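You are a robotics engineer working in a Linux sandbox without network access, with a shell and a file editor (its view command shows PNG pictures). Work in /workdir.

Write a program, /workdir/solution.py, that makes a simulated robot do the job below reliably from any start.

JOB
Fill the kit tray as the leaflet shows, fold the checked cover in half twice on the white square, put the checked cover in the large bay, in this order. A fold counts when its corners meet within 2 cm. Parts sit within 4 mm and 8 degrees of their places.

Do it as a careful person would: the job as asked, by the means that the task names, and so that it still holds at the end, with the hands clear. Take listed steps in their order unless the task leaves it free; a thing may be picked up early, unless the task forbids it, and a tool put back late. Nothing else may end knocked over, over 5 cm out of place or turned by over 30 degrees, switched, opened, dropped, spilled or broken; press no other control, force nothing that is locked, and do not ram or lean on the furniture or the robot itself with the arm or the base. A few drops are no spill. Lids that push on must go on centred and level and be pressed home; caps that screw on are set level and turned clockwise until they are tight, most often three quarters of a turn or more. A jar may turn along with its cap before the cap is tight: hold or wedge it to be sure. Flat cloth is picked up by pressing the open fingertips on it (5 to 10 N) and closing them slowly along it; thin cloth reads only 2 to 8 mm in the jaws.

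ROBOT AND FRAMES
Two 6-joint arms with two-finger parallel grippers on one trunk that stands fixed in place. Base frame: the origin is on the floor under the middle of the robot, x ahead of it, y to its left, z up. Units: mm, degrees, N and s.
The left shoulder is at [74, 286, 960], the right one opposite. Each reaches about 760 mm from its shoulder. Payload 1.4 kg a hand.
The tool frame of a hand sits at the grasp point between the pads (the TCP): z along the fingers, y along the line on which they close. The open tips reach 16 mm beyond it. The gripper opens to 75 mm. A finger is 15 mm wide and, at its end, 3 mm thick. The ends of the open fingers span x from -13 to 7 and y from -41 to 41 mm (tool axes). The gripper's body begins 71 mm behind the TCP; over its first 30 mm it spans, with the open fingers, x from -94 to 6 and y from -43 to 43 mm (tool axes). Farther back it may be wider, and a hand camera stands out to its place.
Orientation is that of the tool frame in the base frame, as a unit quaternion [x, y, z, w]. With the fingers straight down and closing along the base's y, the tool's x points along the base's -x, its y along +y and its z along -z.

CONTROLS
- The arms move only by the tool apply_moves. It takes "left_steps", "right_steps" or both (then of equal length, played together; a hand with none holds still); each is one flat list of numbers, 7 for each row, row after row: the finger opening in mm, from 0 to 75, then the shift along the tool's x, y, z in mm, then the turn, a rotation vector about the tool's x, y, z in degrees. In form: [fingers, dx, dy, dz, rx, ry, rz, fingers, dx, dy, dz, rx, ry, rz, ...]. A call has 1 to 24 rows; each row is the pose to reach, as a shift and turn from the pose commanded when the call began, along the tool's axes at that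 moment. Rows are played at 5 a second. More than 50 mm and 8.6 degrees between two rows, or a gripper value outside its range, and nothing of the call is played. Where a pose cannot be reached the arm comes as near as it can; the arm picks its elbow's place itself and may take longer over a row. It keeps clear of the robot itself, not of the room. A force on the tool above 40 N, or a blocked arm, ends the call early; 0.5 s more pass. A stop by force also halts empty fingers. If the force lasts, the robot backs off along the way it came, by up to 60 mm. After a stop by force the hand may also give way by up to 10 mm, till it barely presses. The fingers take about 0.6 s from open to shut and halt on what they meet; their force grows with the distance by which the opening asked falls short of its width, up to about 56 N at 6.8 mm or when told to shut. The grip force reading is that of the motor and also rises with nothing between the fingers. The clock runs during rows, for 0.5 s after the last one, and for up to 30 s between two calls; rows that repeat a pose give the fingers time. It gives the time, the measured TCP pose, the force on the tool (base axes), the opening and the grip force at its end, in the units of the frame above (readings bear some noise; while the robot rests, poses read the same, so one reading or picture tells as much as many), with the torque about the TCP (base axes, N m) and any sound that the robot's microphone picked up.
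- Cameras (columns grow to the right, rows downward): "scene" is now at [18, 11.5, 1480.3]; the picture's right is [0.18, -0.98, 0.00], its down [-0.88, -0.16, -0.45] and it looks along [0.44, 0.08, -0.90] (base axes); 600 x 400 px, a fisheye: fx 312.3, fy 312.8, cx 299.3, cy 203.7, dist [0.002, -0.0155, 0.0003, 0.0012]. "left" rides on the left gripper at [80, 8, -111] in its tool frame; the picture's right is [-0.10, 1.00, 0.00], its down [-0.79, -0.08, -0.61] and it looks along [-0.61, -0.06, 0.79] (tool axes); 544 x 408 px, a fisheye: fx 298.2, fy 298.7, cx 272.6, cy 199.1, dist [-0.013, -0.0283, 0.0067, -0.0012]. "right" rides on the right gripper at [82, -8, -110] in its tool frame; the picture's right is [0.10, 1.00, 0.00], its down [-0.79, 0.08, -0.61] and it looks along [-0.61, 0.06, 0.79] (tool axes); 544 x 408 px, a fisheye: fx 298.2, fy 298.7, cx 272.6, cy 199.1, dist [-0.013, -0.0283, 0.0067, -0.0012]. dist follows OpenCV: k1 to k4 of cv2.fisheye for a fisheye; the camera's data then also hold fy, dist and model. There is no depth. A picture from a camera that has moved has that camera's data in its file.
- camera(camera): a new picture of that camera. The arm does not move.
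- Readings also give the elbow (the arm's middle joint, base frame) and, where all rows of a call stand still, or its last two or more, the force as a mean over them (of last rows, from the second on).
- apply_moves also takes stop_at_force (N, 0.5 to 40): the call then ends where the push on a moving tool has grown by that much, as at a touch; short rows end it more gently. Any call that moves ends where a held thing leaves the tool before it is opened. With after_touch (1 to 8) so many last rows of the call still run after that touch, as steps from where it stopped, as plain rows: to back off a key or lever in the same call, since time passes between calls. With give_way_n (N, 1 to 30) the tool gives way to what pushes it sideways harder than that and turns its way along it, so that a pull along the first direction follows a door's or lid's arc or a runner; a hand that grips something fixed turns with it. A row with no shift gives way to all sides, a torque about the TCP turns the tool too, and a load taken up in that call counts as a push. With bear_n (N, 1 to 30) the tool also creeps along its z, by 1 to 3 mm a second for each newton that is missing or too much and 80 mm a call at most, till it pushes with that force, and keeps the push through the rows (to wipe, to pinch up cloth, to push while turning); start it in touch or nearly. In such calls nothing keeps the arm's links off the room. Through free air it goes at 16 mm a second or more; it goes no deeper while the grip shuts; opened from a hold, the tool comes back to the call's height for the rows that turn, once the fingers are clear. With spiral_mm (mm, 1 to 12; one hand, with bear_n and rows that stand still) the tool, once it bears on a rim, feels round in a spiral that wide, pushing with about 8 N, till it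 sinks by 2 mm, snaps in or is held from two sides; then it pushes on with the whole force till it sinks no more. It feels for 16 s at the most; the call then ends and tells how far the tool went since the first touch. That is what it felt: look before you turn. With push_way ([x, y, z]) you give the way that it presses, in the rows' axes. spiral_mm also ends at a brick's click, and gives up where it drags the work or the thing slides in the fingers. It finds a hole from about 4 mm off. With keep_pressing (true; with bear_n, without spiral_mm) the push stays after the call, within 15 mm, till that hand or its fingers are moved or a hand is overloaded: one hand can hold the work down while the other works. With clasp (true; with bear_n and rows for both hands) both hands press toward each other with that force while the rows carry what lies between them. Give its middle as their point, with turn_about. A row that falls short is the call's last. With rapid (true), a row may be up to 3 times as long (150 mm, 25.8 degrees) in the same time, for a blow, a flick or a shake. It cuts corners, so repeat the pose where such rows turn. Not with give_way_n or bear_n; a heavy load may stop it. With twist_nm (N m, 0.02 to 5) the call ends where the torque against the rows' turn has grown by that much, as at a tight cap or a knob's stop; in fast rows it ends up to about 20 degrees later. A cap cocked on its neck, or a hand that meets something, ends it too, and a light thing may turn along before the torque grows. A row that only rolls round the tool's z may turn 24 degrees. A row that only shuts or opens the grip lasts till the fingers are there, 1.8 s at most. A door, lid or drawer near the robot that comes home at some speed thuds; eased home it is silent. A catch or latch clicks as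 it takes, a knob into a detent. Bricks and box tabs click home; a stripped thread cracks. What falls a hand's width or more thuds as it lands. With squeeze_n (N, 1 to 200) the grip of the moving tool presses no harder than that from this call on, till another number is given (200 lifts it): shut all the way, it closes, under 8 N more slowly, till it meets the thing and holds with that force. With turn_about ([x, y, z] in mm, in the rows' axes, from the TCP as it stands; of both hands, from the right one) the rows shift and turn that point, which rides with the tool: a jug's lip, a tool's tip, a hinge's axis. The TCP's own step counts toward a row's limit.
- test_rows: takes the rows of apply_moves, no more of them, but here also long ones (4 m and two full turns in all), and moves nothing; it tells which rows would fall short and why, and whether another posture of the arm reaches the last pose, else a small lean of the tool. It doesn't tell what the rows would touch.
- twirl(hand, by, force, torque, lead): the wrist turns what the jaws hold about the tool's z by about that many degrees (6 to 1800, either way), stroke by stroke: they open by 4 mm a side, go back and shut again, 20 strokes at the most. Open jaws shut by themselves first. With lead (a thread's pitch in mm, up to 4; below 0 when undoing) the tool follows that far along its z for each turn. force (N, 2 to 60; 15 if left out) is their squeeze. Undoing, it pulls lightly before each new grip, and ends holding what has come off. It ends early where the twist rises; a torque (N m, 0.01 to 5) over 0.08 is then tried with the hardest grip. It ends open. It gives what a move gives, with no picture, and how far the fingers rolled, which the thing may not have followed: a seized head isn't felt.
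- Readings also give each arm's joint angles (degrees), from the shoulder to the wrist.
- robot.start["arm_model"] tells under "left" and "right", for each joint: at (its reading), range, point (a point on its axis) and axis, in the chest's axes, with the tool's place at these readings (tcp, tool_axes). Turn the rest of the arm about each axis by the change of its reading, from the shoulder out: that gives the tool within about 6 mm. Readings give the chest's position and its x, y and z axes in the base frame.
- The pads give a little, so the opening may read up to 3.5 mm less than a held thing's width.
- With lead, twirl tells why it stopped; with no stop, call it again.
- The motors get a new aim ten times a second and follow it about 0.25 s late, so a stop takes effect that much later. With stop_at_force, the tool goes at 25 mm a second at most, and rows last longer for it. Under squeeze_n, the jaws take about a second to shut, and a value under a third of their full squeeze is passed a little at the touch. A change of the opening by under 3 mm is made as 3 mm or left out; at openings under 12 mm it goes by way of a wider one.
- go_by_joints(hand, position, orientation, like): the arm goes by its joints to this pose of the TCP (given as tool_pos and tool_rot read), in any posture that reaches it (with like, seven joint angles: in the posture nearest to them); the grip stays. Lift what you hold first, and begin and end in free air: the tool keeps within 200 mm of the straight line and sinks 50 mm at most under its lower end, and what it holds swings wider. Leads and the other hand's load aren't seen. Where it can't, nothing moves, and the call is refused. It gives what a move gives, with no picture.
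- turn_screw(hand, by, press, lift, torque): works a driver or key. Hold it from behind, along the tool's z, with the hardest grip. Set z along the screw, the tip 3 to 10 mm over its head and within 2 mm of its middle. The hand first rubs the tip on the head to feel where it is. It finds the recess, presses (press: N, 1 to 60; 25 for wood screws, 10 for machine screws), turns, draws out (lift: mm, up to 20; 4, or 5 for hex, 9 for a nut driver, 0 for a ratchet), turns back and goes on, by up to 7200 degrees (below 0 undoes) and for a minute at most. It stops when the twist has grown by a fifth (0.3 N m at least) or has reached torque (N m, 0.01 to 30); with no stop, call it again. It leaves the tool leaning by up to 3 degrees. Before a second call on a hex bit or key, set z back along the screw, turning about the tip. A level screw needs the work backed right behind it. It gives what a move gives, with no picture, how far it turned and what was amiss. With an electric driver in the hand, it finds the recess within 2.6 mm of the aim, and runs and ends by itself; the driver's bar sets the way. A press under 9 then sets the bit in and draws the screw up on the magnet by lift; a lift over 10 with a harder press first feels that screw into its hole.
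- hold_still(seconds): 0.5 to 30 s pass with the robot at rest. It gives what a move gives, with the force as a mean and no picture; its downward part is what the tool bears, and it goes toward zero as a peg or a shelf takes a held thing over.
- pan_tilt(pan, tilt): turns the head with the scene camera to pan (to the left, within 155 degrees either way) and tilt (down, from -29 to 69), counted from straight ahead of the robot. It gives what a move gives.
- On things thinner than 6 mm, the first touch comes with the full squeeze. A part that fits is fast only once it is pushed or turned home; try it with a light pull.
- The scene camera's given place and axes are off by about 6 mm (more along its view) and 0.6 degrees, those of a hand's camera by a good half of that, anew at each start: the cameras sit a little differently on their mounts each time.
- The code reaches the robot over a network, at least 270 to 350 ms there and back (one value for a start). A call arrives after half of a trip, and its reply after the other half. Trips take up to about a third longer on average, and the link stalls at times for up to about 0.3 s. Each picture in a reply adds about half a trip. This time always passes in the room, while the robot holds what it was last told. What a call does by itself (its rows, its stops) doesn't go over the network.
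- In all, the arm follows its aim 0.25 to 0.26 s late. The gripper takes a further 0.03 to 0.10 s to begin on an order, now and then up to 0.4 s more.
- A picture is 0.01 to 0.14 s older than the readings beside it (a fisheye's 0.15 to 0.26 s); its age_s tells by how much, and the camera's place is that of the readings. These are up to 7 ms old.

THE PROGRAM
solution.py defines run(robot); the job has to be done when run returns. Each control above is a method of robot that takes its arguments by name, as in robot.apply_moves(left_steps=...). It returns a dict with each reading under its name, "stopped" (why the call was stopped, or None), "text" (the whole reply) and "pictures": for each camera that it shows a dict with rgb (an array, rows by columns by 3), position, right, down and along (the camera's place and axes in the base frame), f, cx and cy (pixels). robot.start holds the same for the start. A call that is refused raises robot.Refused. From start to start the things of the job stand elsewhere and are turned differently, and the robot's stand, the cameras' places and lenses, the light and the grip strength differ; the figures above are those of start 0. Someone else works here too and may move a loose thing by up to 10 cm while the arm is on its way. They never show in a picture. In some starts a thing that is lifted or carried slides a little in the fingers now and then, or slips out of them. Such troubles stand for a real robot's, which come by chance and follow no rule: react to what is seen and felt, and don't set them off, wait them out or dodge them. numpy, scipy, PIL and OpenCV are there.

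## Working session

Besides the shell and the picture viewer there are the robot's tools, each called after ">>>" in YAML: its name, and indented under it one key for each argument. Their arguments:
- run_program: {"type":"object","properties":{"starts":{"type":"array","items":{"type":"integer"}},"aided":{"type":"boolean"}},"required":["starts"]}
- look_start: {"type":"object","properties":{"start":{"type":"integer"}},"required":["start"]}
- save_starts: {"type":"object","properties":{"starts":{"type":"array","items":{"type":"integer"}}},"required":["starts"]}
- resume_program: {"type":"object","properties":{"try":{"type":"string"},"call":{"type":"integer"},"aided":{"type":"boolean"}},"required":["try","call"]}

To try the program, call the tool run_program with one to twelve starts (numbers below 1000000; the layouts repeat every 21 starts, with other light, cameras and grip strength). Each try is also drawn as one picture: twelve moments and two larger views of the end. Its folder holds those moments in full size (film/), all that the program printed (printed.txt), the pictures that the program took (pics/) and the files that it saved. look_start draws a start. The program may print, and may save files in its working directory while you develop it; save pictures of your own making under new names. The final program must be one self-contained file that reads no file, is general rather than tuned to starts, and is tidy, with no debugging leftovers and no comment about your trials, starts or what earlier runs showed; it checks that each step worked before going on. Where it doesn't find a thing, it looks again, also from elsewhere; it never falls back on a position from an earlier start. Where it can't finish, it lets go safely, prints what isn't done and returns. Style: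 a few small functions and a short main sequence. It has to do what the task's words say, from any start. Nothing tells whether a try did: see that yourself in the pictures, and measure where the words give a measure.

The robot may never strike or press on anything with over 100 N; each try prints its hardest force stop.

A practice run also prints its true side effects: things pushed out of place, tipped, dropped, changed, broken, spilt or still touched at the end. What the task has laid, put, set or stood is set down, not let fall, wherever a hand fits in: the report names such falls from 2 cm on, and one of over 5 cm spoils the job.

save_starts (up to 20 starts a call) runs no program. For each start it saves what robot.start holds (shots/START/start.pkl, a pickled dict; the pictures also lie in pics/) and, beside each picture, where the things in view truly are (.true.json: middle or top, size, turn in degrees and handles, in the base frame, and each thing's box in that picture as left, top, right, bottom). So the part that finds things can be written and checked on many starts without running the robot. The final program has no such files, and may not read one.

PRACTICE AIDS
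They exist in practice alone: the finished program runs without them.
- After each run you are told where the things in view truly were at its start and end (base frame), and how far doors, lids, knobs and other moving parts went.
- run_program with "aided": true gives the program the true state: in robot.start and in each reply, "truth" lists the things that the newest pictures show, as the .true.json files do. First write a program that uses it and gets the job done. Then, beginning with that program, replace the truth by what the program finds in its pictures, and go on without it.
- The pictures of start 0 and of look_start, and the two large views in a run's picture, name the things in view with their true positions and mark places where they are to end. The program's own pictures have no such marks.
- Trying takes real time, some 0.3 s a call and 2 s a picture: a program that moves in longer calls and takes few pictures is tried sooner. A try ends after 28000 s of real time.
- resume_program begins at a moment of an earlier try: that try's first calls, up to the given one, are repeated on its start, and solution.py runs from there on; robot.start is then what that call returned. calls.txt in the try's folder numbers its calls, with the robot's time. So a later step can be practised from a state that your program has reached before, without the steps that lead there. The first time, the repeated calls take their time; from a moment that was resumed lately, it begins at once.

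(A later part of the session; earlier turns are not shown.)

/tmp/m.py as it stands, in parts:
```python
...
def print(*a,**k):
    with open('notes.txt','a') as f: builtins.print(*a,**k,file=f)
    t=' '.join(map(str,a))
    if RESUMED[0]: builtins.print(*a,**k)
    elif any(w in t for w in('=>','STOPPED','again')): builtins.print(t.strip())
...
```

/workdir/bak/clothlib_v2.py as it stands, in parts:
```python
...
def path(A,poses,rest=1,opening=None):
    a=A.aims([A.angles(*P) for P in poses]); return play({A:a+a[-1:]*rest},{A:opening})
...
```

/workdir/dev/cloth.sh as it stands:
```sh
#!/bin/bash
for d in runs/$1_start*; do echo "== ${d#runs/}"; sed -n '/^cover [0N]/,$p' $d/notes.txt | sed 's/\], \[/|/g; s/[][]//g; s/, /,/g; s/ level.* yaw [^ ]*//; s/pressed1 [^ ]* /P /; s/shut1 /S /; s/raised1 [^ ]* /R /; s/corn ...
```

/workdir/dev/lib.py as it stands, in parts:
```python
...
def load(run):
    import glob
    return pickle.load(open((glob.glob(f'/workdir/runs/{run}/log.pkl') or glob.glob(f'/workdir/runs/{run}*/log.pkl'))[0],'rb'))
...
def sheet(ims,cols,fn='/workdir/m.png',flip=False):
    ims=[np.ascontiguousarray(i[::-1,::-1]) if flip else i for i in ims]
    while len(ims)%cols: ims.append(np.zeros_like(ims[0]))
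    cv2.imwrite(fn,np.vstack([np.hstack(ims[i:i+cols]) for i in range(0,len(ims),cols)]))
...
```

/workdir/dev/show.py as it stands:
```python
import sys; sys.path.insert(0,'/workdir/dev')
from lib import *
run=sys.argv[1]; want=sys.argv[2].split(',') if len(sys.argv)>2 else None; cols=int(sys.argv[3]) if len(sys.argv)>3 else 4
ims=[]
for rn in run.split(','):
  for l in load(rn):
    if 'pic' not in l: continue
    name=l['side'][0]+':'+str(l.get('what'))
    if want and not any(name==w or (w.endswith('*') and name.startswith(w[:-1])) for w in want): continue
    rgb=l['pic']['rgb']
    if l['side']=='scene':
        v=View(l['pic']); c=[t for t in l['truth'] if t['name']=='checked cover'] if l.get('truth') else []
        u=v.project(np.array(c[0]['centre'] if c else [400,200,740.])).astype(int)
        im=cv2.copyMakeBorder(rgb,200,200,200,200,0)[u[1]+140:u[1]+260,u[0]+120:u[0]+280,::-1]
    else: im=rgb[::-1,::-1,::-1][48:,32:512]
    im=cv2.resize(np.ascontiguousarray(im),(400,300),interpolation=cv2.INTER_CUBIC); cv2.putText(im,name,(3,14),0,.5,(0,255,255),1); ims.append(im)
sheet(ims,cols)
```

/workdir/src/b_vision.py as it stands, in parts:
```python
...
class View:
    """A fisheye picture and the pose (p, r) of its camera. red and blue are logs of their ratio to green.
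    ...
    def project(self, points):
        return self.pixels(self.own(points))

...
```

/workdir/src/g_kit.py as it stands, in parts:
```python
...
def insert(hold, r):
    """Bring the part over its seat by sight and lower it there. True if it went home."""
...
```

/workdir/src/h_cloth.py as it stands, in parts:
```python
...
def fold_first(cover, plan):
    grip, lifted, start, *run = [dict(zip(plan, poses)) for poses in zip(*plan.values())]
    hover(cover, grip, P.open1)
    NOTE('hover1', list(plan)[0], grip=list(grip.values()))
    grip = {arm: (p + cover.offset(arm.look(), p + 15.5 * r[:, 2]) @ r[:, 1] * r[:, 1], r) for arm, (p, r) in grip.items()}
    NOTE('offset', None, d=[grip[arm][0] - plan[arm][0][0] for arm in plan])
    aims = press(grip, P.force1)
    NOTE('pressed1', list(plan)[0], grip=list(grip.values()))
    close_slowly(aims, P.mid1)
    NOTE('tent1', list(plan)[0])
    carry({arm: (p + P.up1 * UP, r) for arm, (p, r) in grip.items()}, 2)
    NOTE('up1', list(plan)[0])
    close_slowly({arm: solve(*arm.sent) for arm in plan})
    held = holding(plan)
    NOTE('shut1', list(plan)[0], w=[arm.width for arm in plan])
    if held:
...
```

>>> run_program:
  starts: [24,25,26,27,28,31,33,34,35,36,37,39]
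  aided: true

```text
start 24: the program ran to its end; ended at 385 s after 199 calls; force stops 0; side effects: none; picture: runs/156_start24/film.png
truly, at the start (base frame, mm): thread spool middle [481.0, -314.0, 768.0], turned 117.0 degrees; thread spool middle [351.0, -341.0, 768.0], turned -93.0 degrees; braid reel middle [497.0, -222.0, 760.0], turned -147.0 degrees; needle tube middle [494.0, 17.0, 769.0], turned -82.0 degrees; button tin middle [566.0, -44.0, 760.0], turned 125.0 degrees; pincushion middle [588.0, -196.0, 763.0], turned -35.0 degrees; checked cover middle [403.0, 288.0, 741.0], its own corners [[196.0, 367.0, 741.0], [320.0, 92.0, 742.0], [599.0, 211.0, 741.0], [475.0, 487.0, 741.0]], 100% lying open; white square top [385.0, 240.0, 740.0], turned -90.0 degrees; large bay top [325.0, -190.0, 745.0], turned -90.0 degrees; kit tray middle [325.0, -125.0, 758.0], turned -90.0 degrees
truly, at the end (base frame, mm): thread spool middle [481.0, -314.0, 768.0], turned 117.0 degrees; thread spool middle [351.0, -341.0, 768.0], turned -93.0 degrees; braid reel middle [497.0, -222.0, 760.0], turned -147.0 degrees; needle tube middle [494.0, 17.0, 769.0], turned -82.0 degrees; button tin middle [566.0, -44.0, 760.0], turned 125.0 degrees; pincushion middle [588.0, -196.0, 763.0], turned -35.0 degrees; checked cover middle [395.0, 220.0, 749.0], its own corners [[336.0, 370.0, 741.0], [480.0, 174.0, 741.0], [509.0, 157.0, 741.0], [405.0, 290.0, 760.0]], 31% lying open; white square top [385.0, 240.0, 740.0], turned -90.0 degrees; large bay top [325.0, -190.0, 745.0], turned -90.0 degrees
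STOPPED the cover does not lie folded twice

start 25: the program ran to its end; ended at 353 s after 159 calls; force stops 0; side effects: ck cover is still touched; picture: runs/156_start25/film.png
truly, at the start (base frame, mm): thread spool middle [523.0, -292.0, 768.0], turned -153.0 degrees; thread spool middle [686.0, 64.0, 768.0], turned -165.0 degrees; braid reel middle [451.0, -308.0, 760.0], turned -159.0 degrees; needle tube middle [566.0, 32.0, 769.0], turned 108.0 degrees; button tin middle [634.0, -149.0, 760.0], turned -76.0 degrees; pincushion middle [674.0, -22.0, 763.0], turned -1.0 degrees; checked cover middle [513.0, 308.0, 741.0], its own corners [[335.0, 440.0, 741.0], [380.0, 141.0, 742.0], [681.0, 181.0, 741.0], [636.0, 480.0, 741.0]], 100% lying open; white square top [485.0, 290.0, 740.0], turned -90.0 degrees; large bay top [425.0, -140.0, 745.0], turned -90.0 degrees; kit tray middle [425.0, -75.0, 758.0], turned -90.0 degrees
truly, at the end (base frame, mm): thread spool middle [523.0, -292.0, 768.0], turned -153.0 degrees; thread spool middle [686.0, 64.0, 768.0], turned -165.0 degrees; braid reel middle [451.0, -308.0, 760.0], turned -159.0 degrees; needle tube middle [566.0, 32.0, 769.0], turned 108.0 degrees; button tin middle [634.0, -149.0, 760.0], turned -76.0 degrees; pincushion middle [674.0, -22.0, 763.0], turned -1.0 degrees; checked cover middle [225.0, 576.0, 911.0], its own corners [[248.0, 639.0, 857.0], [228.0, 629.0, 860.0], [241.0, 631.0, 860.0], [236.0, 634.0, 862.0]], 10% lying open; white square top [485.0, 290.0, 740.0], turned -90.0 degrees; large bay top [425.0, -140.0, 745.0], turned -90.0 degrees
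Looking again: the cover is not in sight.
Looking again: the cover is not in sight.
Looking again: the cover is not in sight.
STOPPED the cover is not in sight

start 26: the program ran to its end; ended at 201 s after 107 calls; force stops 0; side effects: none; picture: runs/156_start26/film.png
truly, at the start (base frame, mm): thread spool middle [564.0, -360.0, 768.0], turned 134.0 degrees; thread spool middle [559.0, -236.0, 768.0], turned -39.0 degrees; braid reel middle [644.0, -432.0, 760.0], turned 81.0 degrees; needle tube middle [513.0, -106.0, 769.0], turned -49.0 degrees; button tin middle [588.0, -77.0, 760.0], turned 104.0 degrees; pincushion middle [765.0, -247.0, 763.0], turned 34.0 degrees; checked cover middle [454.0, 188.0, 741.0], its own corners [[263.0, 300.0, 741.0], [340.0, 8.0, 742.0], [635.0, 80.0, 741.0], [557.0, 372.0, 741.0]], 100% lying open; white square top [435.0, 140.0, 740.0], turned -90.0 degrees; large bay top [375.0, -290.0, 745.0], turned -90.0 degrees; kit tray middle [375.0, -225.0, 758.0], turned -90.0 degrees
truly, at the end (base frame, mm): thread spool middle [564.0, -360.0, 768.0], turned 134.0 degrees; thread spool middle [559.0, -236.0, 768.0], turned -39.0 degrees; braid reel middle [644.0, -432.0, 760.0], turned 81.0 degrees; needle tube middle [513.0, -106.0, 769.0], turned -49.0 degrees; button tin middle [588.0, -77.0, 760.0], turned 104.0 degrees; pincushion middle [765.0, -247.0, 763.0], turned 34.0 degrees; checked cover middle [367.0, 162.0, 742.0], its own corners [[416.0, 338.0, 742.0], [458.0, 38.0, 741.0], [429.0, -2.0, 741.0], [447.0, 299.0, 741.0]], 58% lying open; white square top [435.0, 140.0, 740.0], turned -90.0 degrees; large bay top [375.0, -290.0, 745.0], turned -90.0 degrees; fabric roll middle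 [380.0, 905.0, 775.0], turned -90.0 degrees; fabric roll middle [455.0, 905.0, 775.0], turned -90.0 degrees; fabric roll middle [380.0, 980.0, 775.0], turned -90.0 degrees
STOPPED the cover does not lie folded twice

start 27: the program ran to its end; ended at 304 s after 144 calls; force stops 0; side effects: ck cover is still touched; picture: runs/156_start27/film.png
truly, at the start (base frame, mm): thread spool middle [559.0, -211.0, 768.0], turned 42.0 degrees; thread spool middle [596.0, -299.0, 768.0], turned 110.0 degrees; braid reel middle [437.0, -420.0, 760.0], turned 155.0 degrees; needle tube middle [599.0, -129.0, 769.0], turned -178.0 degrees; button tin middle [521.0, -84.0, 760.0], turned 73.0 degrees; pincushion middle [697.0, -375.0, 763.0], turned 1.0 degrees; checked cover middle [417.0, 197.0, 741.0], its own corners [[264.0, 358.0, 741.0], [257.0, 56.0, 742.0], [560.0, 42.0, 741.0], [568.0, 345.0, 741.0]], 100% lying open; white square top [435.0, 190.0, 740.0], turned -90.0 degrees; large bay top [375.0, -240.0, 745.0], turned -90.0 degrees; kit tray middle [375.0, -175.0, 758.0], turned -90.0 degrees
truly, at the end (base frame, mm): thread spool middle [559.0, -211.0, 768.0], turned 42.0 degrees; thread spool middle [596.0, -299.0, 768.0], turned 110.0 degrees; braid reel middle [437.0, -420.0, 760.0], turned 155.0 degrees; needle tube middle [599.0, -129.0, 769.0], turned -178.0 degrees; button tin middle [521.0, -84.0, 760.0], turned 73.0 degrees; pincushion middle [697.0, -375.0, 763.0], turned 1.0 degrees; checked cover middle [217.0, 598.0, 907.0], its own corners [[208.0, 685.0, 911.0], [245.0, 665.0, 863.0], [227.0, 682.0, 859.0], [214.0, 669.0, 865.0]], 10% lying open; white square top [435.0, 190.0, 740.0], turned -90.0 degrees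; large bay top [375.0, -240.0, 745.0], turned -90.0 degrees; fabric roll middle [380.0, 955.0, 775.0], turned -90.0 degrees
Looking again: the cover is not in sight.
Looking again: the cover is not in sight.
Looking again: the cover is not in sight.
STOPPED the cover is not in sight

start 28: the program ran to its end; ended at 222 s after 108 calls; force stops 0; side effects: none; picture: runs/156_start28/film.png
truly, at the start (base frame, mm): thread spool middle [545.0, -240.0, 768.0], turned 30.0 degrees; thread spool middle [466.0, -67.0, 768.0], turned -92.0 degrees; braid reel middle [522.0, -318.0, 760.0], turned -162.0 degrees; needle tube middle [520.0, -160.0, 769.0], turned -40.0 degrees; button tin middle [519.0, 18.0, 760.0], turned -72.0 degrees; pincushion middle [534.0, -73.0, 763.0], turned 84.0 degrees; checked cover middle [419.0, 254.0, 741.0], its own corners [[271.0, 419.0, 741.0], [255.0, 118.0, 742.0], [557.0, 95.0, 741.0], [574.0, 397.0, 741.0]], 100% lying open; white square top [385.0, 240.0, 740.0], turned -90.0 degrees; large bay top [325.0, -190.0, 745.0], turned -90.0 degrees; kit tray middle [325.0, -125.0, 758.0], turned -90.0 degrees
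truly, at the end (base frame, mm): thread spool middle [545.0, -240.0, 768.0], turned 30.0 degrees; thread spool middle [466.0, -67.0, 768.0], turned -92.0 degrees; braid reel middle [522.0, -318.0, 760.0], turned -162.0 degrees; needle tube middle [520.0, -160.0, 769.0], turned -40.0 degrees; button tin middle [519.0, 18.0, 760.0], turned -72.0 degrees; pincushion middle [534.0, -73.0, 763.0], turned 84.0 degrees; checked cover middle [361.0, 227.0, 742.0], its own corners [[415.0, 399.0, 742.0], [439.0, 98.0, 741.0], [417.0, 60.0, 741.0], [448.0, 360.0, 741.0]], 57% lying open; white square top [385.0, 240.0, 740.0], turned -90.0 degrees; large bay top [325.0, -190.0, 745.0], turned -90.0 degrees
STOPPED the cover does not lie folded twice

start 31: the program ran to its end; ended at 329 s after 149 calls; force stops 0; side effects: ck cover is still touched; picture: runs/156_start31/film.png
truly, at the start (base frame, mm): thread spool middle [523.0, -179.0, 768.0], turned 141.0 degrees; thread spool middle [434.0, -399.0, 768.0], turned -3.0 degrees; braid reel middle [660.0, -300.0, 760.0], turned -13.0 degrees; needle tube middle [541.0, -315.0, 769.0], turned -135.0 degrees; button tin middle [729.0, -153.0, 760.0], turned 75.0 degrees; pincushion middle [511.0, -82.0, 763.0], turned 45.0 degrees; checked cover middle [354.0, 256.0, 741.0], its own corners [[176.0, 388.0, 741.0], [221.0, 90.0, 742.0], [522.0, 128.0, 741.0], [477.0, 428.0, 741.0]], 100% lying open; white square top [385.0, 240.0, 740.0], turned -90.0 degrees; large bay top [325.0, -190.0, 745.0], turned -90.0 degrees; kit tray middle [325.0, -125.0, 758.0], turned -90.0 degrees; leaflet middle [705.0, 157.0, 873.0], turned -94.0 degrees
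truly, at the end (base frame, mm): thread spool middle [523.0, -179.0, 768.0], turned 141.0 degrees; thread spool middle [434.0, -399.0, 768.0], turned -3.0 degrees; braid reel middle [660.0, -300.0, 760.0], turned -13.0 degrees; needle tube middle [541.0, -315.0, 769.0], turned -135.0 degrees; button tin middle [729.0, -153.0, 760.0], turned 75.0 degrees; pincushion middle [511.0, -82.0, 763.0], turned 45.0 degrees; checked cover middle [212.0, 589.0, 918.0], its own corners [[239.0, 631.0, 859.0], [271.0, 577.0, 856.0], [261.0, 608.0, 853.0], [251.0, 608.0, 859.0]], 9% lying open; white square top [385.0, 240.0, 740.0], turned -90.0 degrees; large bay top [325.0, -190.0, 745.0], turned -90.0 degrees
Looking again: the cover is not in sight.
Looking again: the cover is not in sight.
Looking again: the cover is not in sight.
STOPPED the cover is not in sight

start 33: the program ran to its end; ended at 372 s after 176 calls; force stops 0; side effects: ck cover is still touched; picture: runs/156_start33/film.png
truly, at the start (base frame, mm): thread spool middle [482.0, -73.0, 768.0], turned -90.0 degrees; thread spool middle [503.0, -225.0, 768.0], turned 7.0 degrees; braid reel middle [632.0, -142.0, 760.0], turned -75.0 degrees; needle tube middle [544.0, -22.0, 769.0], turned -77.0 degrees; button tin middle [561.0, 100.0, 760.0], turned -158.0 degrees; pincushion middle [397.0, -339.0, 763.0], turned 174.0 degrees; checked cover middle [375.0, 312.0, 741.0], its own corners [[264.0, 503.0, 741.0], [188.0, 211.0, 742.0], [480.0, 128.0, 741.0], [556.0, 421.0, 741.0]], 100% lying open; white square top [385.0, 290.0, 740.0], turned -90.0 degrees; large bay top [325.0, -140.0, 745.0], turned -90.0 degrees; kit tray middle [325.0, -75.0, 758.0], turned -90.0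 degrees
truly, at the end (base frame, mm): thread spool middle [482.0, -73.0, 768.0], turned -90.0 degrees; thread spool middle [503.0, -225.0, 768.0], turned 7.0 degrees; braid reel middle [632.0, -142.0, 760.0], turned -75.0 degrees; needle tube middle [544.0, -22.0, 769.0], turned -77.0 degrees; button tin middle [561.0, 100.0, 760.0], turned -158.0 degrees; pincushion middle [397.0, -339.0, 763.0], turned 174.0 degrees; checked cover middle [251.0, 589.0, 890.0], its own corners [[268.0, 636.0, 851.0], [278.0, 636.0, 817.0], [276.0, 632.0, 841.0], [252.0, 630.0, 852.0]], 10% lying open; white square top [385.0, 290.0, 740.0], turned -90.0 degrees; large bay top [325.0, -140.0, 745.0], turned -90.0 degrees
Looking again: the cover is not in sight.
Looking again: the cover is not in sight.
Looking again: the cover is not in sight.
STOPPED the cover is not in sight

start 34: the program ran to its end; ended at 317 s after 145 calls; force stops 0; side effects: ck cover is still touched; picture: runs/156_start34/film.png
truly, at the start (base frame, mm): thread spool middle [576.0, -208.0, 768.0], turned 178.0 degrees; thread spool middle [577.0, -469.0, 768.0], turned 55.0 degrees; braid reel middle [551.0, -365.0, 760.0], turned -5.0 degrees; needle tube middle [566.0, -61.0, 769.0], turned 155.0 degrees; button tin middle [493.0, -71.0, 760.0], turned -162.0 degrees; pincushion middle [519.0, -291.0, 763.0], turned -70.0 degrees; checked cover middle [400.0, 197.0, 741.0], its own corners [[204.0, 300.0, 741.0], [294.0, 12.0, 742.0], [586.0, 97.0, 741.0], [495.0, 386.0, 741.0]], 100% lying open; white square top [385.0, 140.0, 740.0], turned -90.0 degrees; large bay top [325.0, -290.0, 745.0], turned -90.0 degrees; kit tray middle [325.0, -225.0, 758.0], turned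 -90.0 degrees; leaflet middle [726.0, -28.0, 873.0], turned -90.0 degrees
truly, at the end (base frame, mm): thread spool middle [576.0, -208.0, 768.0], turned 178.0 degrees; thread spool middle [577.0, -469.0, 768.0], turned 55.0 degrees; braid reel middle [551.0, -365.0, 760.0], turned -5.0 degrees; needle tube middle [566.0, -61.0, 769.0], turned 155.0 degrees; button tin middle [493.0, -71.0, 760.0], turned -162.0 degrees; pincushion middle [519.0, -291.0, 763.0], turned -70.0 degrees; checked cover middle [236.0, 589.0, 841.0], its own corners [[306.0, 533.0, 746.0], [238.0, 652.0, 855.0], [270.0, 654.0, 860.0], [292.0, 532.0, 745.0]], 12% lying open; white square top [385.0, 140.0, 740.0], turned -90.0 degrees; large bay top [325.0, -290.0, 745.0], turned -90.0 degrees; fabric roll middle [405.0, 905.0, 775.0], turned -90.0 degrees; fabric roll middle [480.0, 905.0, 775.0], turned -90.0 degrees
Looking again: the cover is not in sight.
Looking again: the cover is not in sight.
Looking again: the cover is not in sight.
STOPPED the cover is not in sight

start 35: the program ran to its end; ended at 318 s after 148 calls; force stops 0; side effects: ck cover is still touched; picture: runs/156_start35/film.png
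truly, at the start (base frame, mm): thread spool middle [512.0, -164.0, 768.0], turned 8.0 degrees; thread spool middle [484.0, -247.0, 768.0], turned -179.0 degrees; braid reel middle [485.0, -346.0, 760.0], turned 19.0 degrees; needle tube middle [562.0, 44.0, 769.0], turned 70.0 degrees; button tin middle [489.0, -38.0, 760.0], turned 89.0 degrees; pincushion middle [632.0, -165.0, 763.0], turned -41.0 degrees; checked cover middle [362.0, 239.0, 741.0], its own corners [[199.0, 389.0, 741.0], [212.0, 87.0, 742.0], [516.0, 95.0, 741.0], [502.0, 397.0, 741.0]], 100% lying open; white square top [385.0, 240.0, 740.0], turned -90.0 degrees; large bay top [325.0, -190.0, 745.0], turned -90.0 degrees; kit tray middle [325.0, -125.0, 758.0], turned -90.0 degrees; leaflet middle [737.0, 99.0, 873.0], turned -93.0 degrees
truly, at the end (base frame, mm): thread spool middle [512.0, -164.0, 768.0], turned 8.0 degrees; thread spool middle [484.0, -247.0, 768.0], turned -179.0 degrees; braid reel middle [485.0, -346.0, 760.0], turned 19.0 degrees; needle tube middle [562.0, 44.0, 769.0], turned 70.0 degrees; button tin middle [489.0, -38.0, 760.0], turned 89.0 degrees; pincushion middle [632.0, -165.0, 763.0], turned -41.0 degrees; checked cover middle [232.0, 580.0, 916.0], its own corners [[248.0, 619.0, 874.0], [263.0, 580.0, 846.0], [281.0, 617.0, 855.0], [259.0, 600.0, 862.0]], 10% lying open; white square top [385.0, 240.0, 740.0], turned -90.0 degrees; large bay top [325.0, -190.0, 745.0], turned -90.0 degrees
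Looking again: the cover is not in sight.
Looking again: the cover is not in sight.
Looking again: the cover is not in sight.
STOPPED the cover is not in sight

start 36: the program ran to its end; ended at 324 s after 149 calls; force stops 0; side effects: ck cover is still touched; picture: runs/156_start36/film.png
truly, at the start (base frame, mm): thread spool middle [575.0, 6.0, 768.0], turned -128.0 degrees; thread spool middle [543.0, -182.0, 768.0], turned -87.0 degrees; braid reel middle [477.0, -296.0, 760.0], turned 78.0 degrees; needle tube middle [478.0, -146.0, 769.0], turned -86.0 degrees; button tin middle [474.0, 31.0, 760.0], turned 103.0 degrees; pincushion middle [560.0, -336.0, 763.0], turned -59.0 degrees; checked cover middle [420.0, 261.0, 741.0], its own corners [[296.0, 445.0, 741.0], [239.0, 148.0, 742.0], [535.0, 85.0, 741.0], [593.0, 382.0, 741.0]], 100% lying open; white square top [385.0, 240.0, 740.0], turned -90.0 degrees; large bay top [325.0, -190.0, 745.0], turned -90.0 degrees; kit tray middle [325.0, -125.0, 758.0], turned -90.0 degrees; leaflet middle [729.0, 125.0, 873.0], turned -90.0 degrees
truly, at the end (base frame, mm): thread spool middle [575.0, 6.0, 768.0], turned -128.0 degrees; thread spool middle [543.0, -182.0, 768.0], turned -87.0 degrees; braid reel middle [477.0, -296.0, 760.0], turned 78.0 degrees; needle tube middle [478.0, -146.0, 769.0], turned -86.0 degrees; button tin middle [474.0, 31.0, 760.0], turned 103.0 degrees; pincushion middle [560.0, -336.0, 763.0], turned -59.0 degrees; checked cover middle [210.0, 594.0, 901.0], its own corners [[251.0, 655.0, 841.0], [269.0, 617.0, 837.0], [259.0, 618.0, 848.0], [261.0, 606.0, 841.0]], 9% lying open; white square top [385.0, 240.0, 740.0], turned -90.0 degrees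; large bay top [325.0, -190.0, 745.0], turned -90.0 degrees
Looking again: the cover is not in sight.
Looking again: the cover is not in sight.
Looking again: the cover is not in sight.
STOPPED the cover is not in sight

start 37: the program ran to its end; ended at 324 s after 144 calls; force stops 0; side effects: ck cover is still touched; picture: runs/156_start37/film.png
truly, at the start (base frame, mm): thread spool middle [468.0, -37.0, 768.0], turned -177.0 degrees; thread spool middle [509.0, -231.0, 768.0], turned 2.0 degrees; braid reel middle [520.0, -125.0, 760.0], turned 38.0 degrees; needle tube middle [456.0, -121.0, 769.0], turned -6.0 degrees; button tin middle [607.0, -194.0, 760.0], turned -27.0 degrees; pincushion middle [562.0, -27.0, 763.0], turned -43.0 degrees; checked cover middle [371.0, 209.0, 741.0], its own corners [[185.0, 329.0, 741.0], [249.0, 34.0, 742.0], [547.0, 93.0, 741.0], [482.0, 389.0, 741.0]], 100% lying open; white square top [385.0, 190.0, 740.0], turned -90.0 degrees; large bay top [325.0, -240.0, 745.0], turned -90.0 degrees; kit tray middle [325.0, -175.0, 758.0], turned -90.0 degrees; leaflet middle [726.0, 82.0, 873.0], turned -88.0 degrees
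truly, at the end (base frame, mm): thread spool middle [468.0, -37.0, 768.0], turned -177.0 degrees; thread spool middle [509.0, -231.0, 768.0], turned 2.0 degrees; braid reel middle [520.0, -125.0, 760.0], turned 38.0 degrees; needle tube middle [456.0, -121.0, 769.0], turned -6.0 degrees; button tin middle [607.0, -194.0, 760.0], turned -27.0 degrees; pincushion middle [562.0, -27.0, 763.0], turned -43.0 degrees; checked cover middle [225.0, 576.0, 847.0], its own corners [[329.0, 563.0, 741.0], [220.0, 615.0, 841.0], [252.0, 608.0, 862.0], [182.0, 581.0, 746.0]], 15% lying open; white square top [385.0, 190.0, 740.0], turned -90.0 degrees; large bay top [325.0, -240.0, 745.0], turned -90.0 degrees; fabric roll middle [405.0, 955.0, 775.0], turned -90.0 degrees
Looking again: the cover is not in sight.
Looking again: the cover is not in sight.
Looking again: the cover is not in sight.
STOPPED the cover is not in sight

start 39: the program ran to its end; ended at 306 s after 144 calls; force stops 0; side effects: ck cover is still touched; picture: runs/156_start39/film.png
truly, at the start (base frame, mm): thread spool middle [492.0, -81.0, 768.0], turned -149.0 degrees; thread spool middle [416.0, -393.0, 768.0], turned -9.0 degrees; braid reel middle [519.0, -397.0, 760.0], turned 139.0 degrees; needle tube middle [565.0, -177.0, 769.0], turned -17.0 degrees; button tin middle [507.0, -241.0, 760.0], turned -75.0 degrees; pincushion middle [735.0, -129.0, 763.0], turned -29.0 degrees; checked cover middle [409.0, 201.0, 741.0], its own corners [[212.0, 303.0, 741.0], [304.0, 16.0, 742.0], [595.0, 102.0, 741.0], [503.0, 390.0, 741.0]], 100% lying open; white square top [385.0, 190.0, 740.0], turned -90.0 degrees; large bay top [325.0, -240.0, 745.0], turned -90.0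 degrees; kit tray middle [325.0, -175.0, 758.0], turned -90.0 degrees
truly, at the end (base frame, mm): thread spool middle [492.0, -81.0, 768.0], turned -148.0 degrees; thread spool middle [416.0, -393.0, 768.0], turned -9.0 degrees; braid reel middle [519.0, -397.0, 760.0], turned 139.0 degrees; needle tube middle [565.0, -177.0, 769.0], turned -17.0 degrees; button tin middle [507.0, -241.0, 760.0], turned -75.0 degrees; pincushion middle [735.0, -129.0, 763.0], turned -29.0 degrees; checked cover middle [208.0, 606.0, 902.0], its own corners [[245.0, 663.0, 879.0], [261.0, 607.0, 839.0], [257.0, 637.0, 837.0], [247.0, 623.0, 839.0]], 9% lying open; white square top [385.0, 190.0, 740.0], turned -90.0 degrees; large bay top [325.0, -240.0, 745.0], turned -90.0 degrees; fabric roll middle [405.0, 955.0, 775.0], turned -90.0 degrees
Looking again: the cover is not in sight.
Looking again: the cover is not in sight.
Looking again: the cover is not in sight.
STOPPED the cover is not in sight
```

```bash
cd /workdir; dev/cloth.sh 156 | cut -c1-700
```

```text
== 156_start24
cover 0 306,313 0.91 17,46 cost inf 
cover 0 305,313 0.92 -18,15 cost 1.2 offset -1,0|3,1 P off -5,0 tent1 26.5,25.3 2,-4 up1 26.0,25.6 7,17 S 2.0,0.0 off -6,9 
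cover 0 282,304 0.91 -16,17 cost 1.5 offset 0,0|3,1 P off -3,-2 tent1 25.8,25.8 2,-3 up1 26.0,26.0 4,15 S 11.1,1.8 off -7,-2 R off -10,-3 
cover 1 151,320 0.80 9,77 -70,33|6,29  strip@145## 147 raise_tent>hover>travel>follow>play  ' far as the arm can: row 5 (row 5: joint 6 at its end (1 is at the shoulder); short by 6.0 mm and 3.0 degrees)'
## 150 raise_tent>gather>press>carry>play  'far as the arm can: row 1 (row 1: joint 6 at its end (1 is at the shoulder); short by 14.0 mm and 4.0 degrees)'
## 152 press>settle>move>follow>play  'far as the arm can: row 1 (row 1: joint 6 at its end (1 is at the shoulder); short by 17.0 mm and 5.0 degrees)'
## 154 press>settle>move>follow>play  ' far as the arm can: row 1 (row 1: joint 6 at its end (1 is at the shoulder); short by 5.0 mm and 2.0 degrees)'
## 156 fold_second>raise_tent>gather>press>play  'far as the arm can: row 1 (row 1: joint 6 at its end (1 is at the shoulder); short by 10.0 mm and 4.0 degrees)'
## 158 step>fold_second>raise_tent>gather>play  'far as the arm can: row 1 (row 1: joint 6 at its end (1 is at the shoulder); short by 16.0 mm and 6.0 degrees)'
## 160 fold_second>raise_tent>move>follow>play  'far as the arm can: row 1 (row 1: joint 6 at its end (1 is at the shoulder); short by 22.0 mm and 6.0 degrees)'
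## 162 fold_second>raise_tent>trace>follow>play  'far as the arm can: row 1 (row 1: joint 6 at its end (1 is at the shoulder); short by 13.0 mm and 6.0 degrees)'
## 168 slide_under>settle>move>follow>play  ' far as the arm can: row 2 (row 2: joint 4 at its end (1 is at the shoulder); short by 8.0 mm and 6.0 degrees)'
## 170 slide_under>settle>move>follow>play  'far as the arm can: row 1 (row 1: joint 4 at its end (1 is at the shoulder); short by 15.0 mm and 7.0 degrees)'
## 172 slide_under>settle>move>follow>play  'far as the arm can: row 1 (row 1: joint 4 at its end (1 is at the shoulder); short by 17.0 mm and 8.0 degrees)'
## 176 keep_trying>step>fold_second>shut_on>play  'far as the arm can: row 2 (row 2: joint 4 at its end (1 is at the shoulder); short by 14.0 mm and 8.0 degrees)'
## 178 step>fold_second>shut_on>close_slowly>play  'far as the arm can: row 1 (row 1: joint 4 at its end (1 is at the shoulder); short by 10.0 mm and 5.0 degrees)'
shut2 4.1 bare 0.00 0.10 span 152 over k-tip -46,170,-13|19,89,14|126,-35,-13 
cover None 124,300 0.60 14,-8 
cover None 124,300 0.60 14,-8 
cover None 124,299 0.60 14,-9 
cover None 124,299 0.61 14,-9 
STOPPED the cover does not lie folded twice
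== 156_start25
cover 0 306,313 0.91 24,16 cost inf 
cover 0 306,311 0.92 -64,-29 cost 3.0 offset 1,0|1,0 P off 2,-1 tent1 26.1,26.1 -1,-3 up1 25.7,25.7 6,5 S 2.3,2.7 off 5,-2 R off 4,-2 
cover 1 152,301 0.89 -108,22 5,2|-5,2  strip@111shut2 2.3 bare 0.00 0.01 span 54 over k-tip 60,-15,1|54,-15,-6|52,-19,-10 
cover 2 152,154 0.93 -108,28 -6,2|11,8|4,5 max 18 top 33 
pinch off 4.9 w 4.7 -2,3|16,9|8,6 max 19 Looking again: the cover is not in sight.
Looking again: the cover is not in sight.
Looking again: the cover is not in sight.
STOPPED the cover is not in sight
== 156_start26
cover 0 307,316 0.91 17,47 cost 1.8 offset -1,0|3,1 P off -6,0 tent1 24.6,24.9 1,-3 up1 24.4,24.4 6,10 S 2.0,2.0 off -13,13 R off -16,13 
cover None 163,335 0.85 -62,24 
cover None 163,336 0.85 -62,25 
cover None 163,336 0.85 -62,25 
cover None 163,336 0.85 -62,25 
cover None 163,336 0.85 -62,25 
cover None 163,335 0.85 -62,24 
cover None 163,335 0.85 -62,24 
STOPPED the cover does not lie folded twice
== 156_start27
cover 0 306,313 0.92 -20,7 cost 0.9 offset 0,0|1,0 P off 1,-1 tent1 26.2,26.4 0,-1 up1 25.8,26.4 4,4 S 2.0,2.8 off -9,5 R off -10,-1 
cover 1 162,320 0.88 -79,18 -31,23|3,21  strip@97shut2 2.2 bare 0.03 -0.04 span 72 over k-tip 34,-22,19|62,-12,-9|71,-15,-12 
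cover 2 159,171 0.81 -77,26 -3,19|-37,-13|-7,3 max 47 top 37 
pinch off -1.1 w 3.4 -5,18|-31,-12|-3,6 max 40 Looking again: the cover is not in sight.
Looking again: the cover is not in sight.
Looking again: the cover is not in sight.
STOPPED the cover is not in sight
== 156_start28
cover 0 306,312 0.91 31,12 cost 2.0 offset -4,0|0,0 P off -3,-1 tent1 26.2,25.9 1,-2 up1 26.4,25.9 4,1 S 2.2,1.9 off -13,8 R off -12,7 
cover None 159,335 0.85 -21,-9 
cover None 159,335 0.85 -21,-9 
cover None 159,335 0.85 -21,-9 
cover None 159,335 0.85 -21,-9 
cover None 159,335 0.85 -21,-9 
cover None 159,335 0.85 -21,-9 
cover None 159,335 0.85 -21,-9 
STOPPED the cover does not lie folded twice
== 156_start31
cover 0 304,307 0.93 -30,14 cost 1.7 offset -3,0|1,0 P off -6,-5 tent1 25.9,25.7 0,-1 up1 26.4,25.9 5,4 S 2.2,2.6 off -5,-4 R off -5,-4 
cover 1 145,308 0.88 -35,13 2,8|2,7  strip@99shut2 3.1 bare 0.00 0.01 span 58 over k-tip 62,-20,6|61,-24,-1|61,-26,-13 
cover 2 148,153 0.90 -35,29 0,5|5,4|2,1 max 7 top 34 
pinch off 4.9 w 4.8 -1,5|5,6|2,3 max 8 Looking again: the cover is not in sight.
Looking again: the cover is not in sight.
Looking again: the cover is not in sight.
STOPPED the cover is not in sight
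== 156_start33
cover 0 307,312 0.92 -10,20 cost 2.4 offset -1,0|2,-1 P off -3,-1 tent1 25.4,24.6 0,-4 up1 25.1,27.2 4,8 S 2.4,0.0 off 0,2 
cover 0 280,304 0.92 -11,22 cost 2.4 offset -1,0|3,-1 P off -5,-2 tent1 25.3,25.4 0,-3 up1 25.0,25.1 6,8 S 2.6,2.4 off 1,-1 R off 0,-1 
cover 1 148,306 0.89 -19,20 6,8|0,6  strip@127shut2 2.6 bare 0.00 -0.00 span 57 over k-tip 58,-22,4|53,-17,-5|56,-22,-12 
cover 2 155,158 0.88 -22,30 0,6|5,2|1,5 max 8 top 30 
pinch off 6.1 w 7.5 0,7|-2,0|-6,4 max 8 Looking again: the cover is not in sight.
Looking again: the cover is not in sight.
Looking again: the cover is not in sight.
STOPPED the cover is not in sight
== 156_start34
cover 0 305,313 0.91 13,56 cost 1.0 offset -1,0|0,0 P off -7,-5 tent1 24.5,26.4 1,-2 up1 26.7,25.9 4,3 S 2.1,2.6 off -16,-2 R off -17,-5 
cover 1 158,319 0.88 -24,16 -32,23|-1,20  strip@96shut2 2.6 bare 0.00 0.06 span 66 over k-tip 28,-17,13|63,-13,-10|66,-25,-13 
cover 2 156,168 0.84 -22,32 -5,19|-33,3|-1,13 max 34 top 40 
pinch off -2.0 w 2.6 -9,19|-30,1|0,15 max 33 Looking again: the cover is not in sight.
Looking again: the cover is not in sight.
Looking again: the cover is not in sight.
STOPPED the cover is not in sight
== 156_start35
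cover 0 306,311 0.92 -25,-2 cost 1.1 offset 0,0|4,0 P off -6,-1 tent1 26.4,26.0 1,-2 up1 26.0,25.6 5,8 S 1.6,2.4 off -13,3 R off -17,2 
cover 1 161,324 0.86 -17,17 -27,29|4,28  strip@98shut2 2.4 bare 0.00 0.11 span 67 over k-tip 37,-24,13|67,-13,-10|66,-28,-14 
cover 2 161,168 0.86 -16,30 4,26|-25,1|3,16 max 38 top 29 
pinch off 2.6 w 3.6 2,25|-20,0|5,18 max 33 Looking again: the cover is not in sight.
Looking again: the cover is not in sight.
Looking again: the cover is not in sight.
STOPPED the cover is not in sight
== 156_start36
cover 0 307,311 0.92 33,19 cost 1.6 offset -1,0|1,0 P off -3,-2 tent1 24.3,24.0 1,-3 up1 27.0,27.3 5,3 S 2.2,1.9 off -1,0 R off -1,-2 
cover 1 146,311 0.89 -25,21 4,12|8,11  strip@99shut2 3.0 bare 0.00 0.00 span 61 over k-tip 64,-20,-13|62,-16,-13|51,-26,-14 
cover 2 156,158 0.90 -31,31 10,13|17,5|15,11 max 19 top 25 
pinch off -0.2 w 3.8 8,14|19,7|16,13 max 21 Looking again: the cover is not in sight.
Looking again: the cover is not in sight.
Looking again: the cover is not in sight.
STOPPED the cover is not in sight
== 156_start37
cover 0 306,315 0.91 -15,17 cost 0.9 offset -3,-1|-1,0 P off -5,-2 tent1 24.4,24.2 0,-2 up1 27.2,27.2 5,8 S 2.4,2.5 off -13,5 R off -16,4 
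cover 1 161,327 0.87 -27,20 -31,31|12,30  strip@95shut2 1.7 bare 0.00 0.06 span 64 over k-tip 33,-15,12|33,114,6|53,-14,-13 
cover 2 164,171 0.82 -20,29 12,31|-13,7|-21,142 max 145 top 35 
pinch off 0.3 w 2.9 21,39|1,16|-23,148 max 151 Looking again: the cover is not in sight.
Looking again: the cover is not in sight.
Looking again: the cover is not in sight.
STOPPED the cover is not in sight
== 156_start39
cover 0 305,314 0.91 22,10 cost 2.9 offset 0,0|9,3 P off -5,7 tent1 25.1,24.8 1,-1 up1 24.8,24.4 4,1 S 2.0,2.0 off -12,6 R off -13,7 
cover 1 164,313 0.90 -26,25 -29,17|-7,18  strip@97shut2 2.6 bare 0.00 0.07 span 67 over k-tip 48,-1,6|71,-7,-11|67,-24,-13 
cover 2 155,171 0.87 -36,30 -6,18|-21,6|6,15 max 28 top 28 
pinch off 6.7 w 4.3 -8,17|-26,-1|8,16 max 38 Looking again: the cover is not in sight.
Looking again: the cover is not in sight.
Looking again: the cover is not in sight.
STOPPED the cover is not in sight
```

```bash
cd /workdir; cat > dev/s15.py <<'EOF'
import sys; sys.path.insert(0,'dev')
from lib import *
ims=[]
for rn in sys.argv[1].split(','):
    L=load(rn)
    for side in sys.argv[2].split(','):
      for w in ('pressed1','tent1','up1','shut1','raised1'):
        l=[l for l in L if l.get('what')==w and l['side']==side][:1]
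        if not l: ims.append(np.zeros((240,400,3),np.uint8)); continue
        l=l[0]; im=np.ascontiguousarray(l['pic']['rgb'][::-1,::-1,::-1]); v=View(l['pic']); p,r=l['pose']; v.p,v.r=l['campose']
        u=(np.array([543,407])-v.project(p+15.5*r[:,2])).astype(int)
        im=cv2.resize(im[u[1]-60:u[1]+60,u[0]-100:u[0]+100],(400,240),interpolation=cv2.INTER_CUBIC); cv2.putText(im,rn[-2:]+side[0]+w,(3,14),0,.5,(0,255,255),1); ims.append(im)
sheet(ims,5)
EOF
python3 dev/s15.py 156_start27,156_start28,156_start31 left,right; cp runs/156_start31/pics/$(ls runs/156_start31/pics | grep scene.png | tail -5 | head -1) m1.png
```

```text
(no output)
```

View /workdir/m.png

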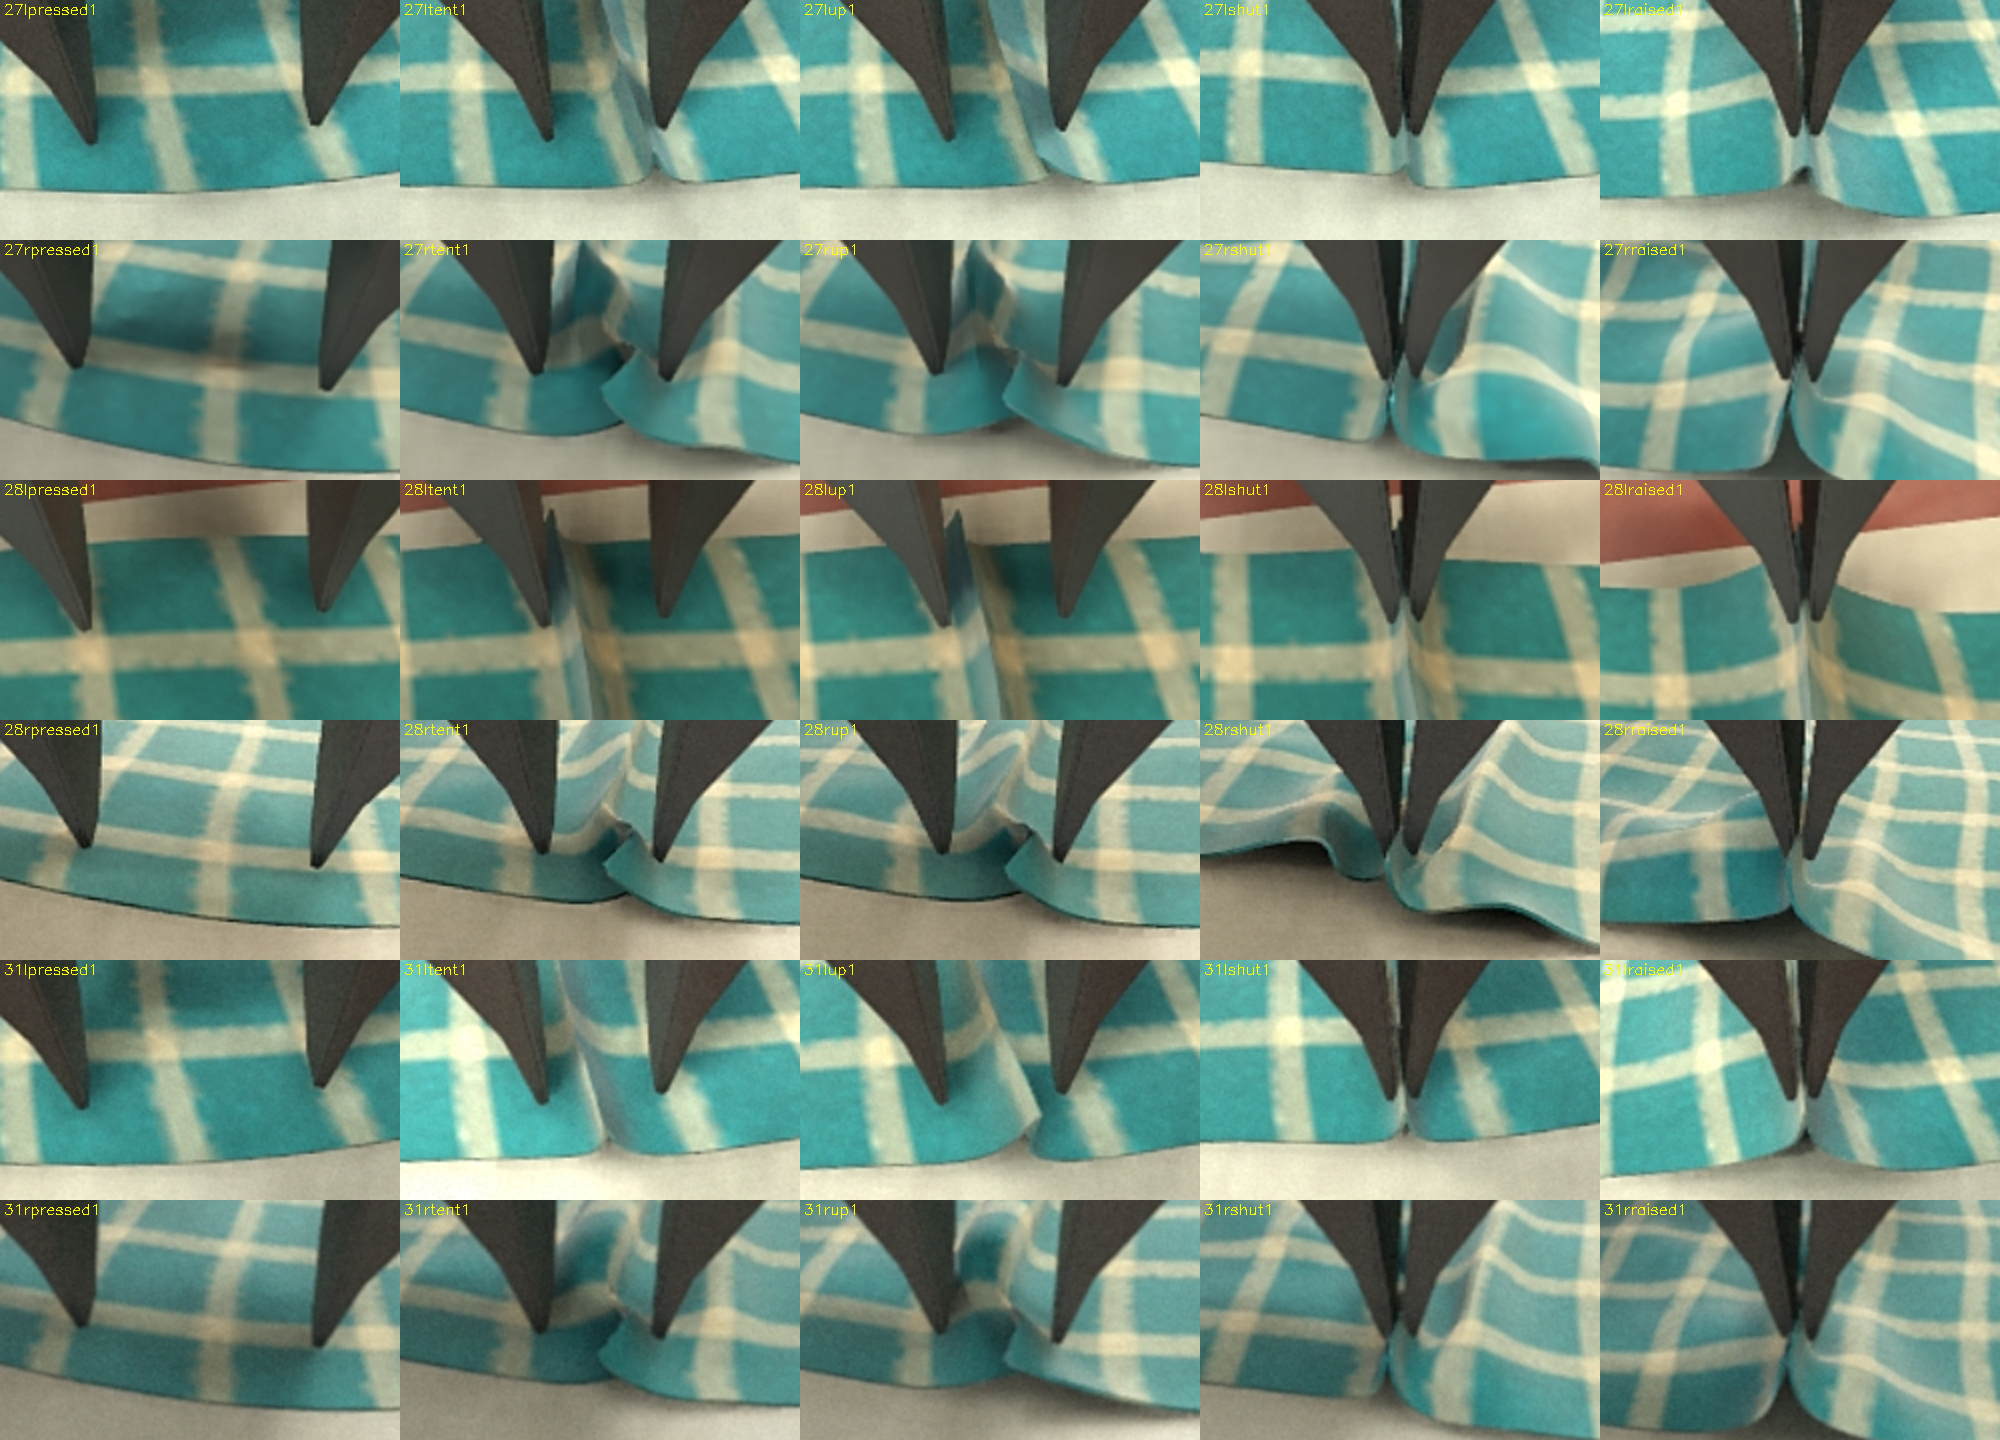

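View /workdir/m1.png

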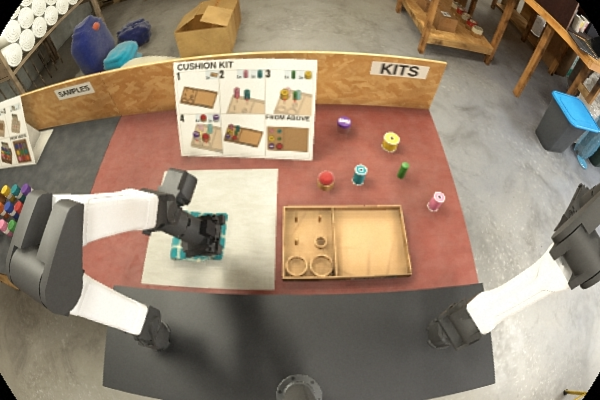

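```bash
cd /workdir; cat > dev/s16.py <<'EOF'
import sys; sys.path.insert(0,'dev')
from lib import *
for d in sorted(sum([glob.glob(f'runs/{a}_*') for a in sys.argv[1:]],[])):
    L=load(d[5:]+'/'); o=''; last=None
    for l in L:
        c=[t for t in l.get('truth') or [] if t['name']=='checked cover']
        if not c: continue
        k=np.array(c[0]['own_corners'])
        if l.get('what')=='cover': last=k
        if l.get('what')=='pinch3': o+=' | aside %.0f'%l['kw']['aside']
        if l.get('what') in('peek3','in3','on3'): o+=' %s %s'%(l['what'],(k-last)[:,:2].mean(0).round().astype(int))
        if l.get('what')=='peek3': last=k
    print(d[5:],o)
EOF
python3 dev/s16.py 153 155; python3 dev/show.py 155_start31,155_start33,155_start26 'r:peek3,r:in3,r:on3,r:held3' 4
```

```text
153_start24  | aside 6 peek3 [-18  -6] | aside 1 peek3 [-3 -8] in3 [1 1] on3 [ 8 12]
153_start25  | aside 5 peek3 [-4 -7] in3 [0 0] on3 [6 8]
153_start26  | aside -1 peek3 [-14 -22] in3 [-2  0] on3 [ 9 13]
153_start27  | aside 1 peek3 [-7 -7] in3 [0 0] on3 [8 9]
153_start28  | aside 17 peek3 [-4  3] in3 [-4  0] on3 [ 5 10] | aside 6 peek3 [5 0] in3 [-3  4] on3 [ 8 21]
153_start31  | aside -3 peek3 [-8 -8] in3 [0 0] on3 [4 7]
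153_start33  | aside -4 peek3 [-10  -5] in3 [0 0] on3 [7 9]
153_start34  | aside 1 peek3 [-15 -13] in3 [-2  3] on3 [ 7 11]
153_start35  | aside 4 peek3 [-4 -6] in3 [0 0] on3 [7 8]
153_start36  | aside 3 peek3 [ 0 -4] in3 [0 0] on3 [5 8]
153_start37  | aside -2 peek3 [-10 -15] in3 [0 0] on3 [7 7]
153_start39 
155_start24 
155_start25  | aside 2 peek3 [ 4 -2] in3 [0 0] on3 [3 7]
155_start26  | aside 2 peek3 [-6 -8] in3 [-1  2] on3 [ 7 12]
155_start27  | aside -1 peek3 [-25  -8] in3 [-6  4] on3 [ 3 10] | aside -0 peek3 [ 8 12]
155_start28  | aside 3 peek3 [-8 -7] in3 [0 1] on3 [10 12]
155_start31  | aside 2 peek3 [-22 -31] in3 [0 3] on3 [17 16]
155_start33  | aside 0 peek3 [-16 -22] in3 [0 2] on3 [ 8 12]
155_start34  | aside -3 peek3 [-10  -7] in3 [0 0] on3 [8 8]
155_start35  | aside 2 peek3 [-17 -10] in3 [1 6] on3 [12 17]
155_start36  | aside 0 peek3 [-16 -13] in3 [1 4] on3 [16 15]
155_start37  | aside -2 peek3 [ 0 -2] in3 [0 0] on3 [5 9]
155_start39 
```

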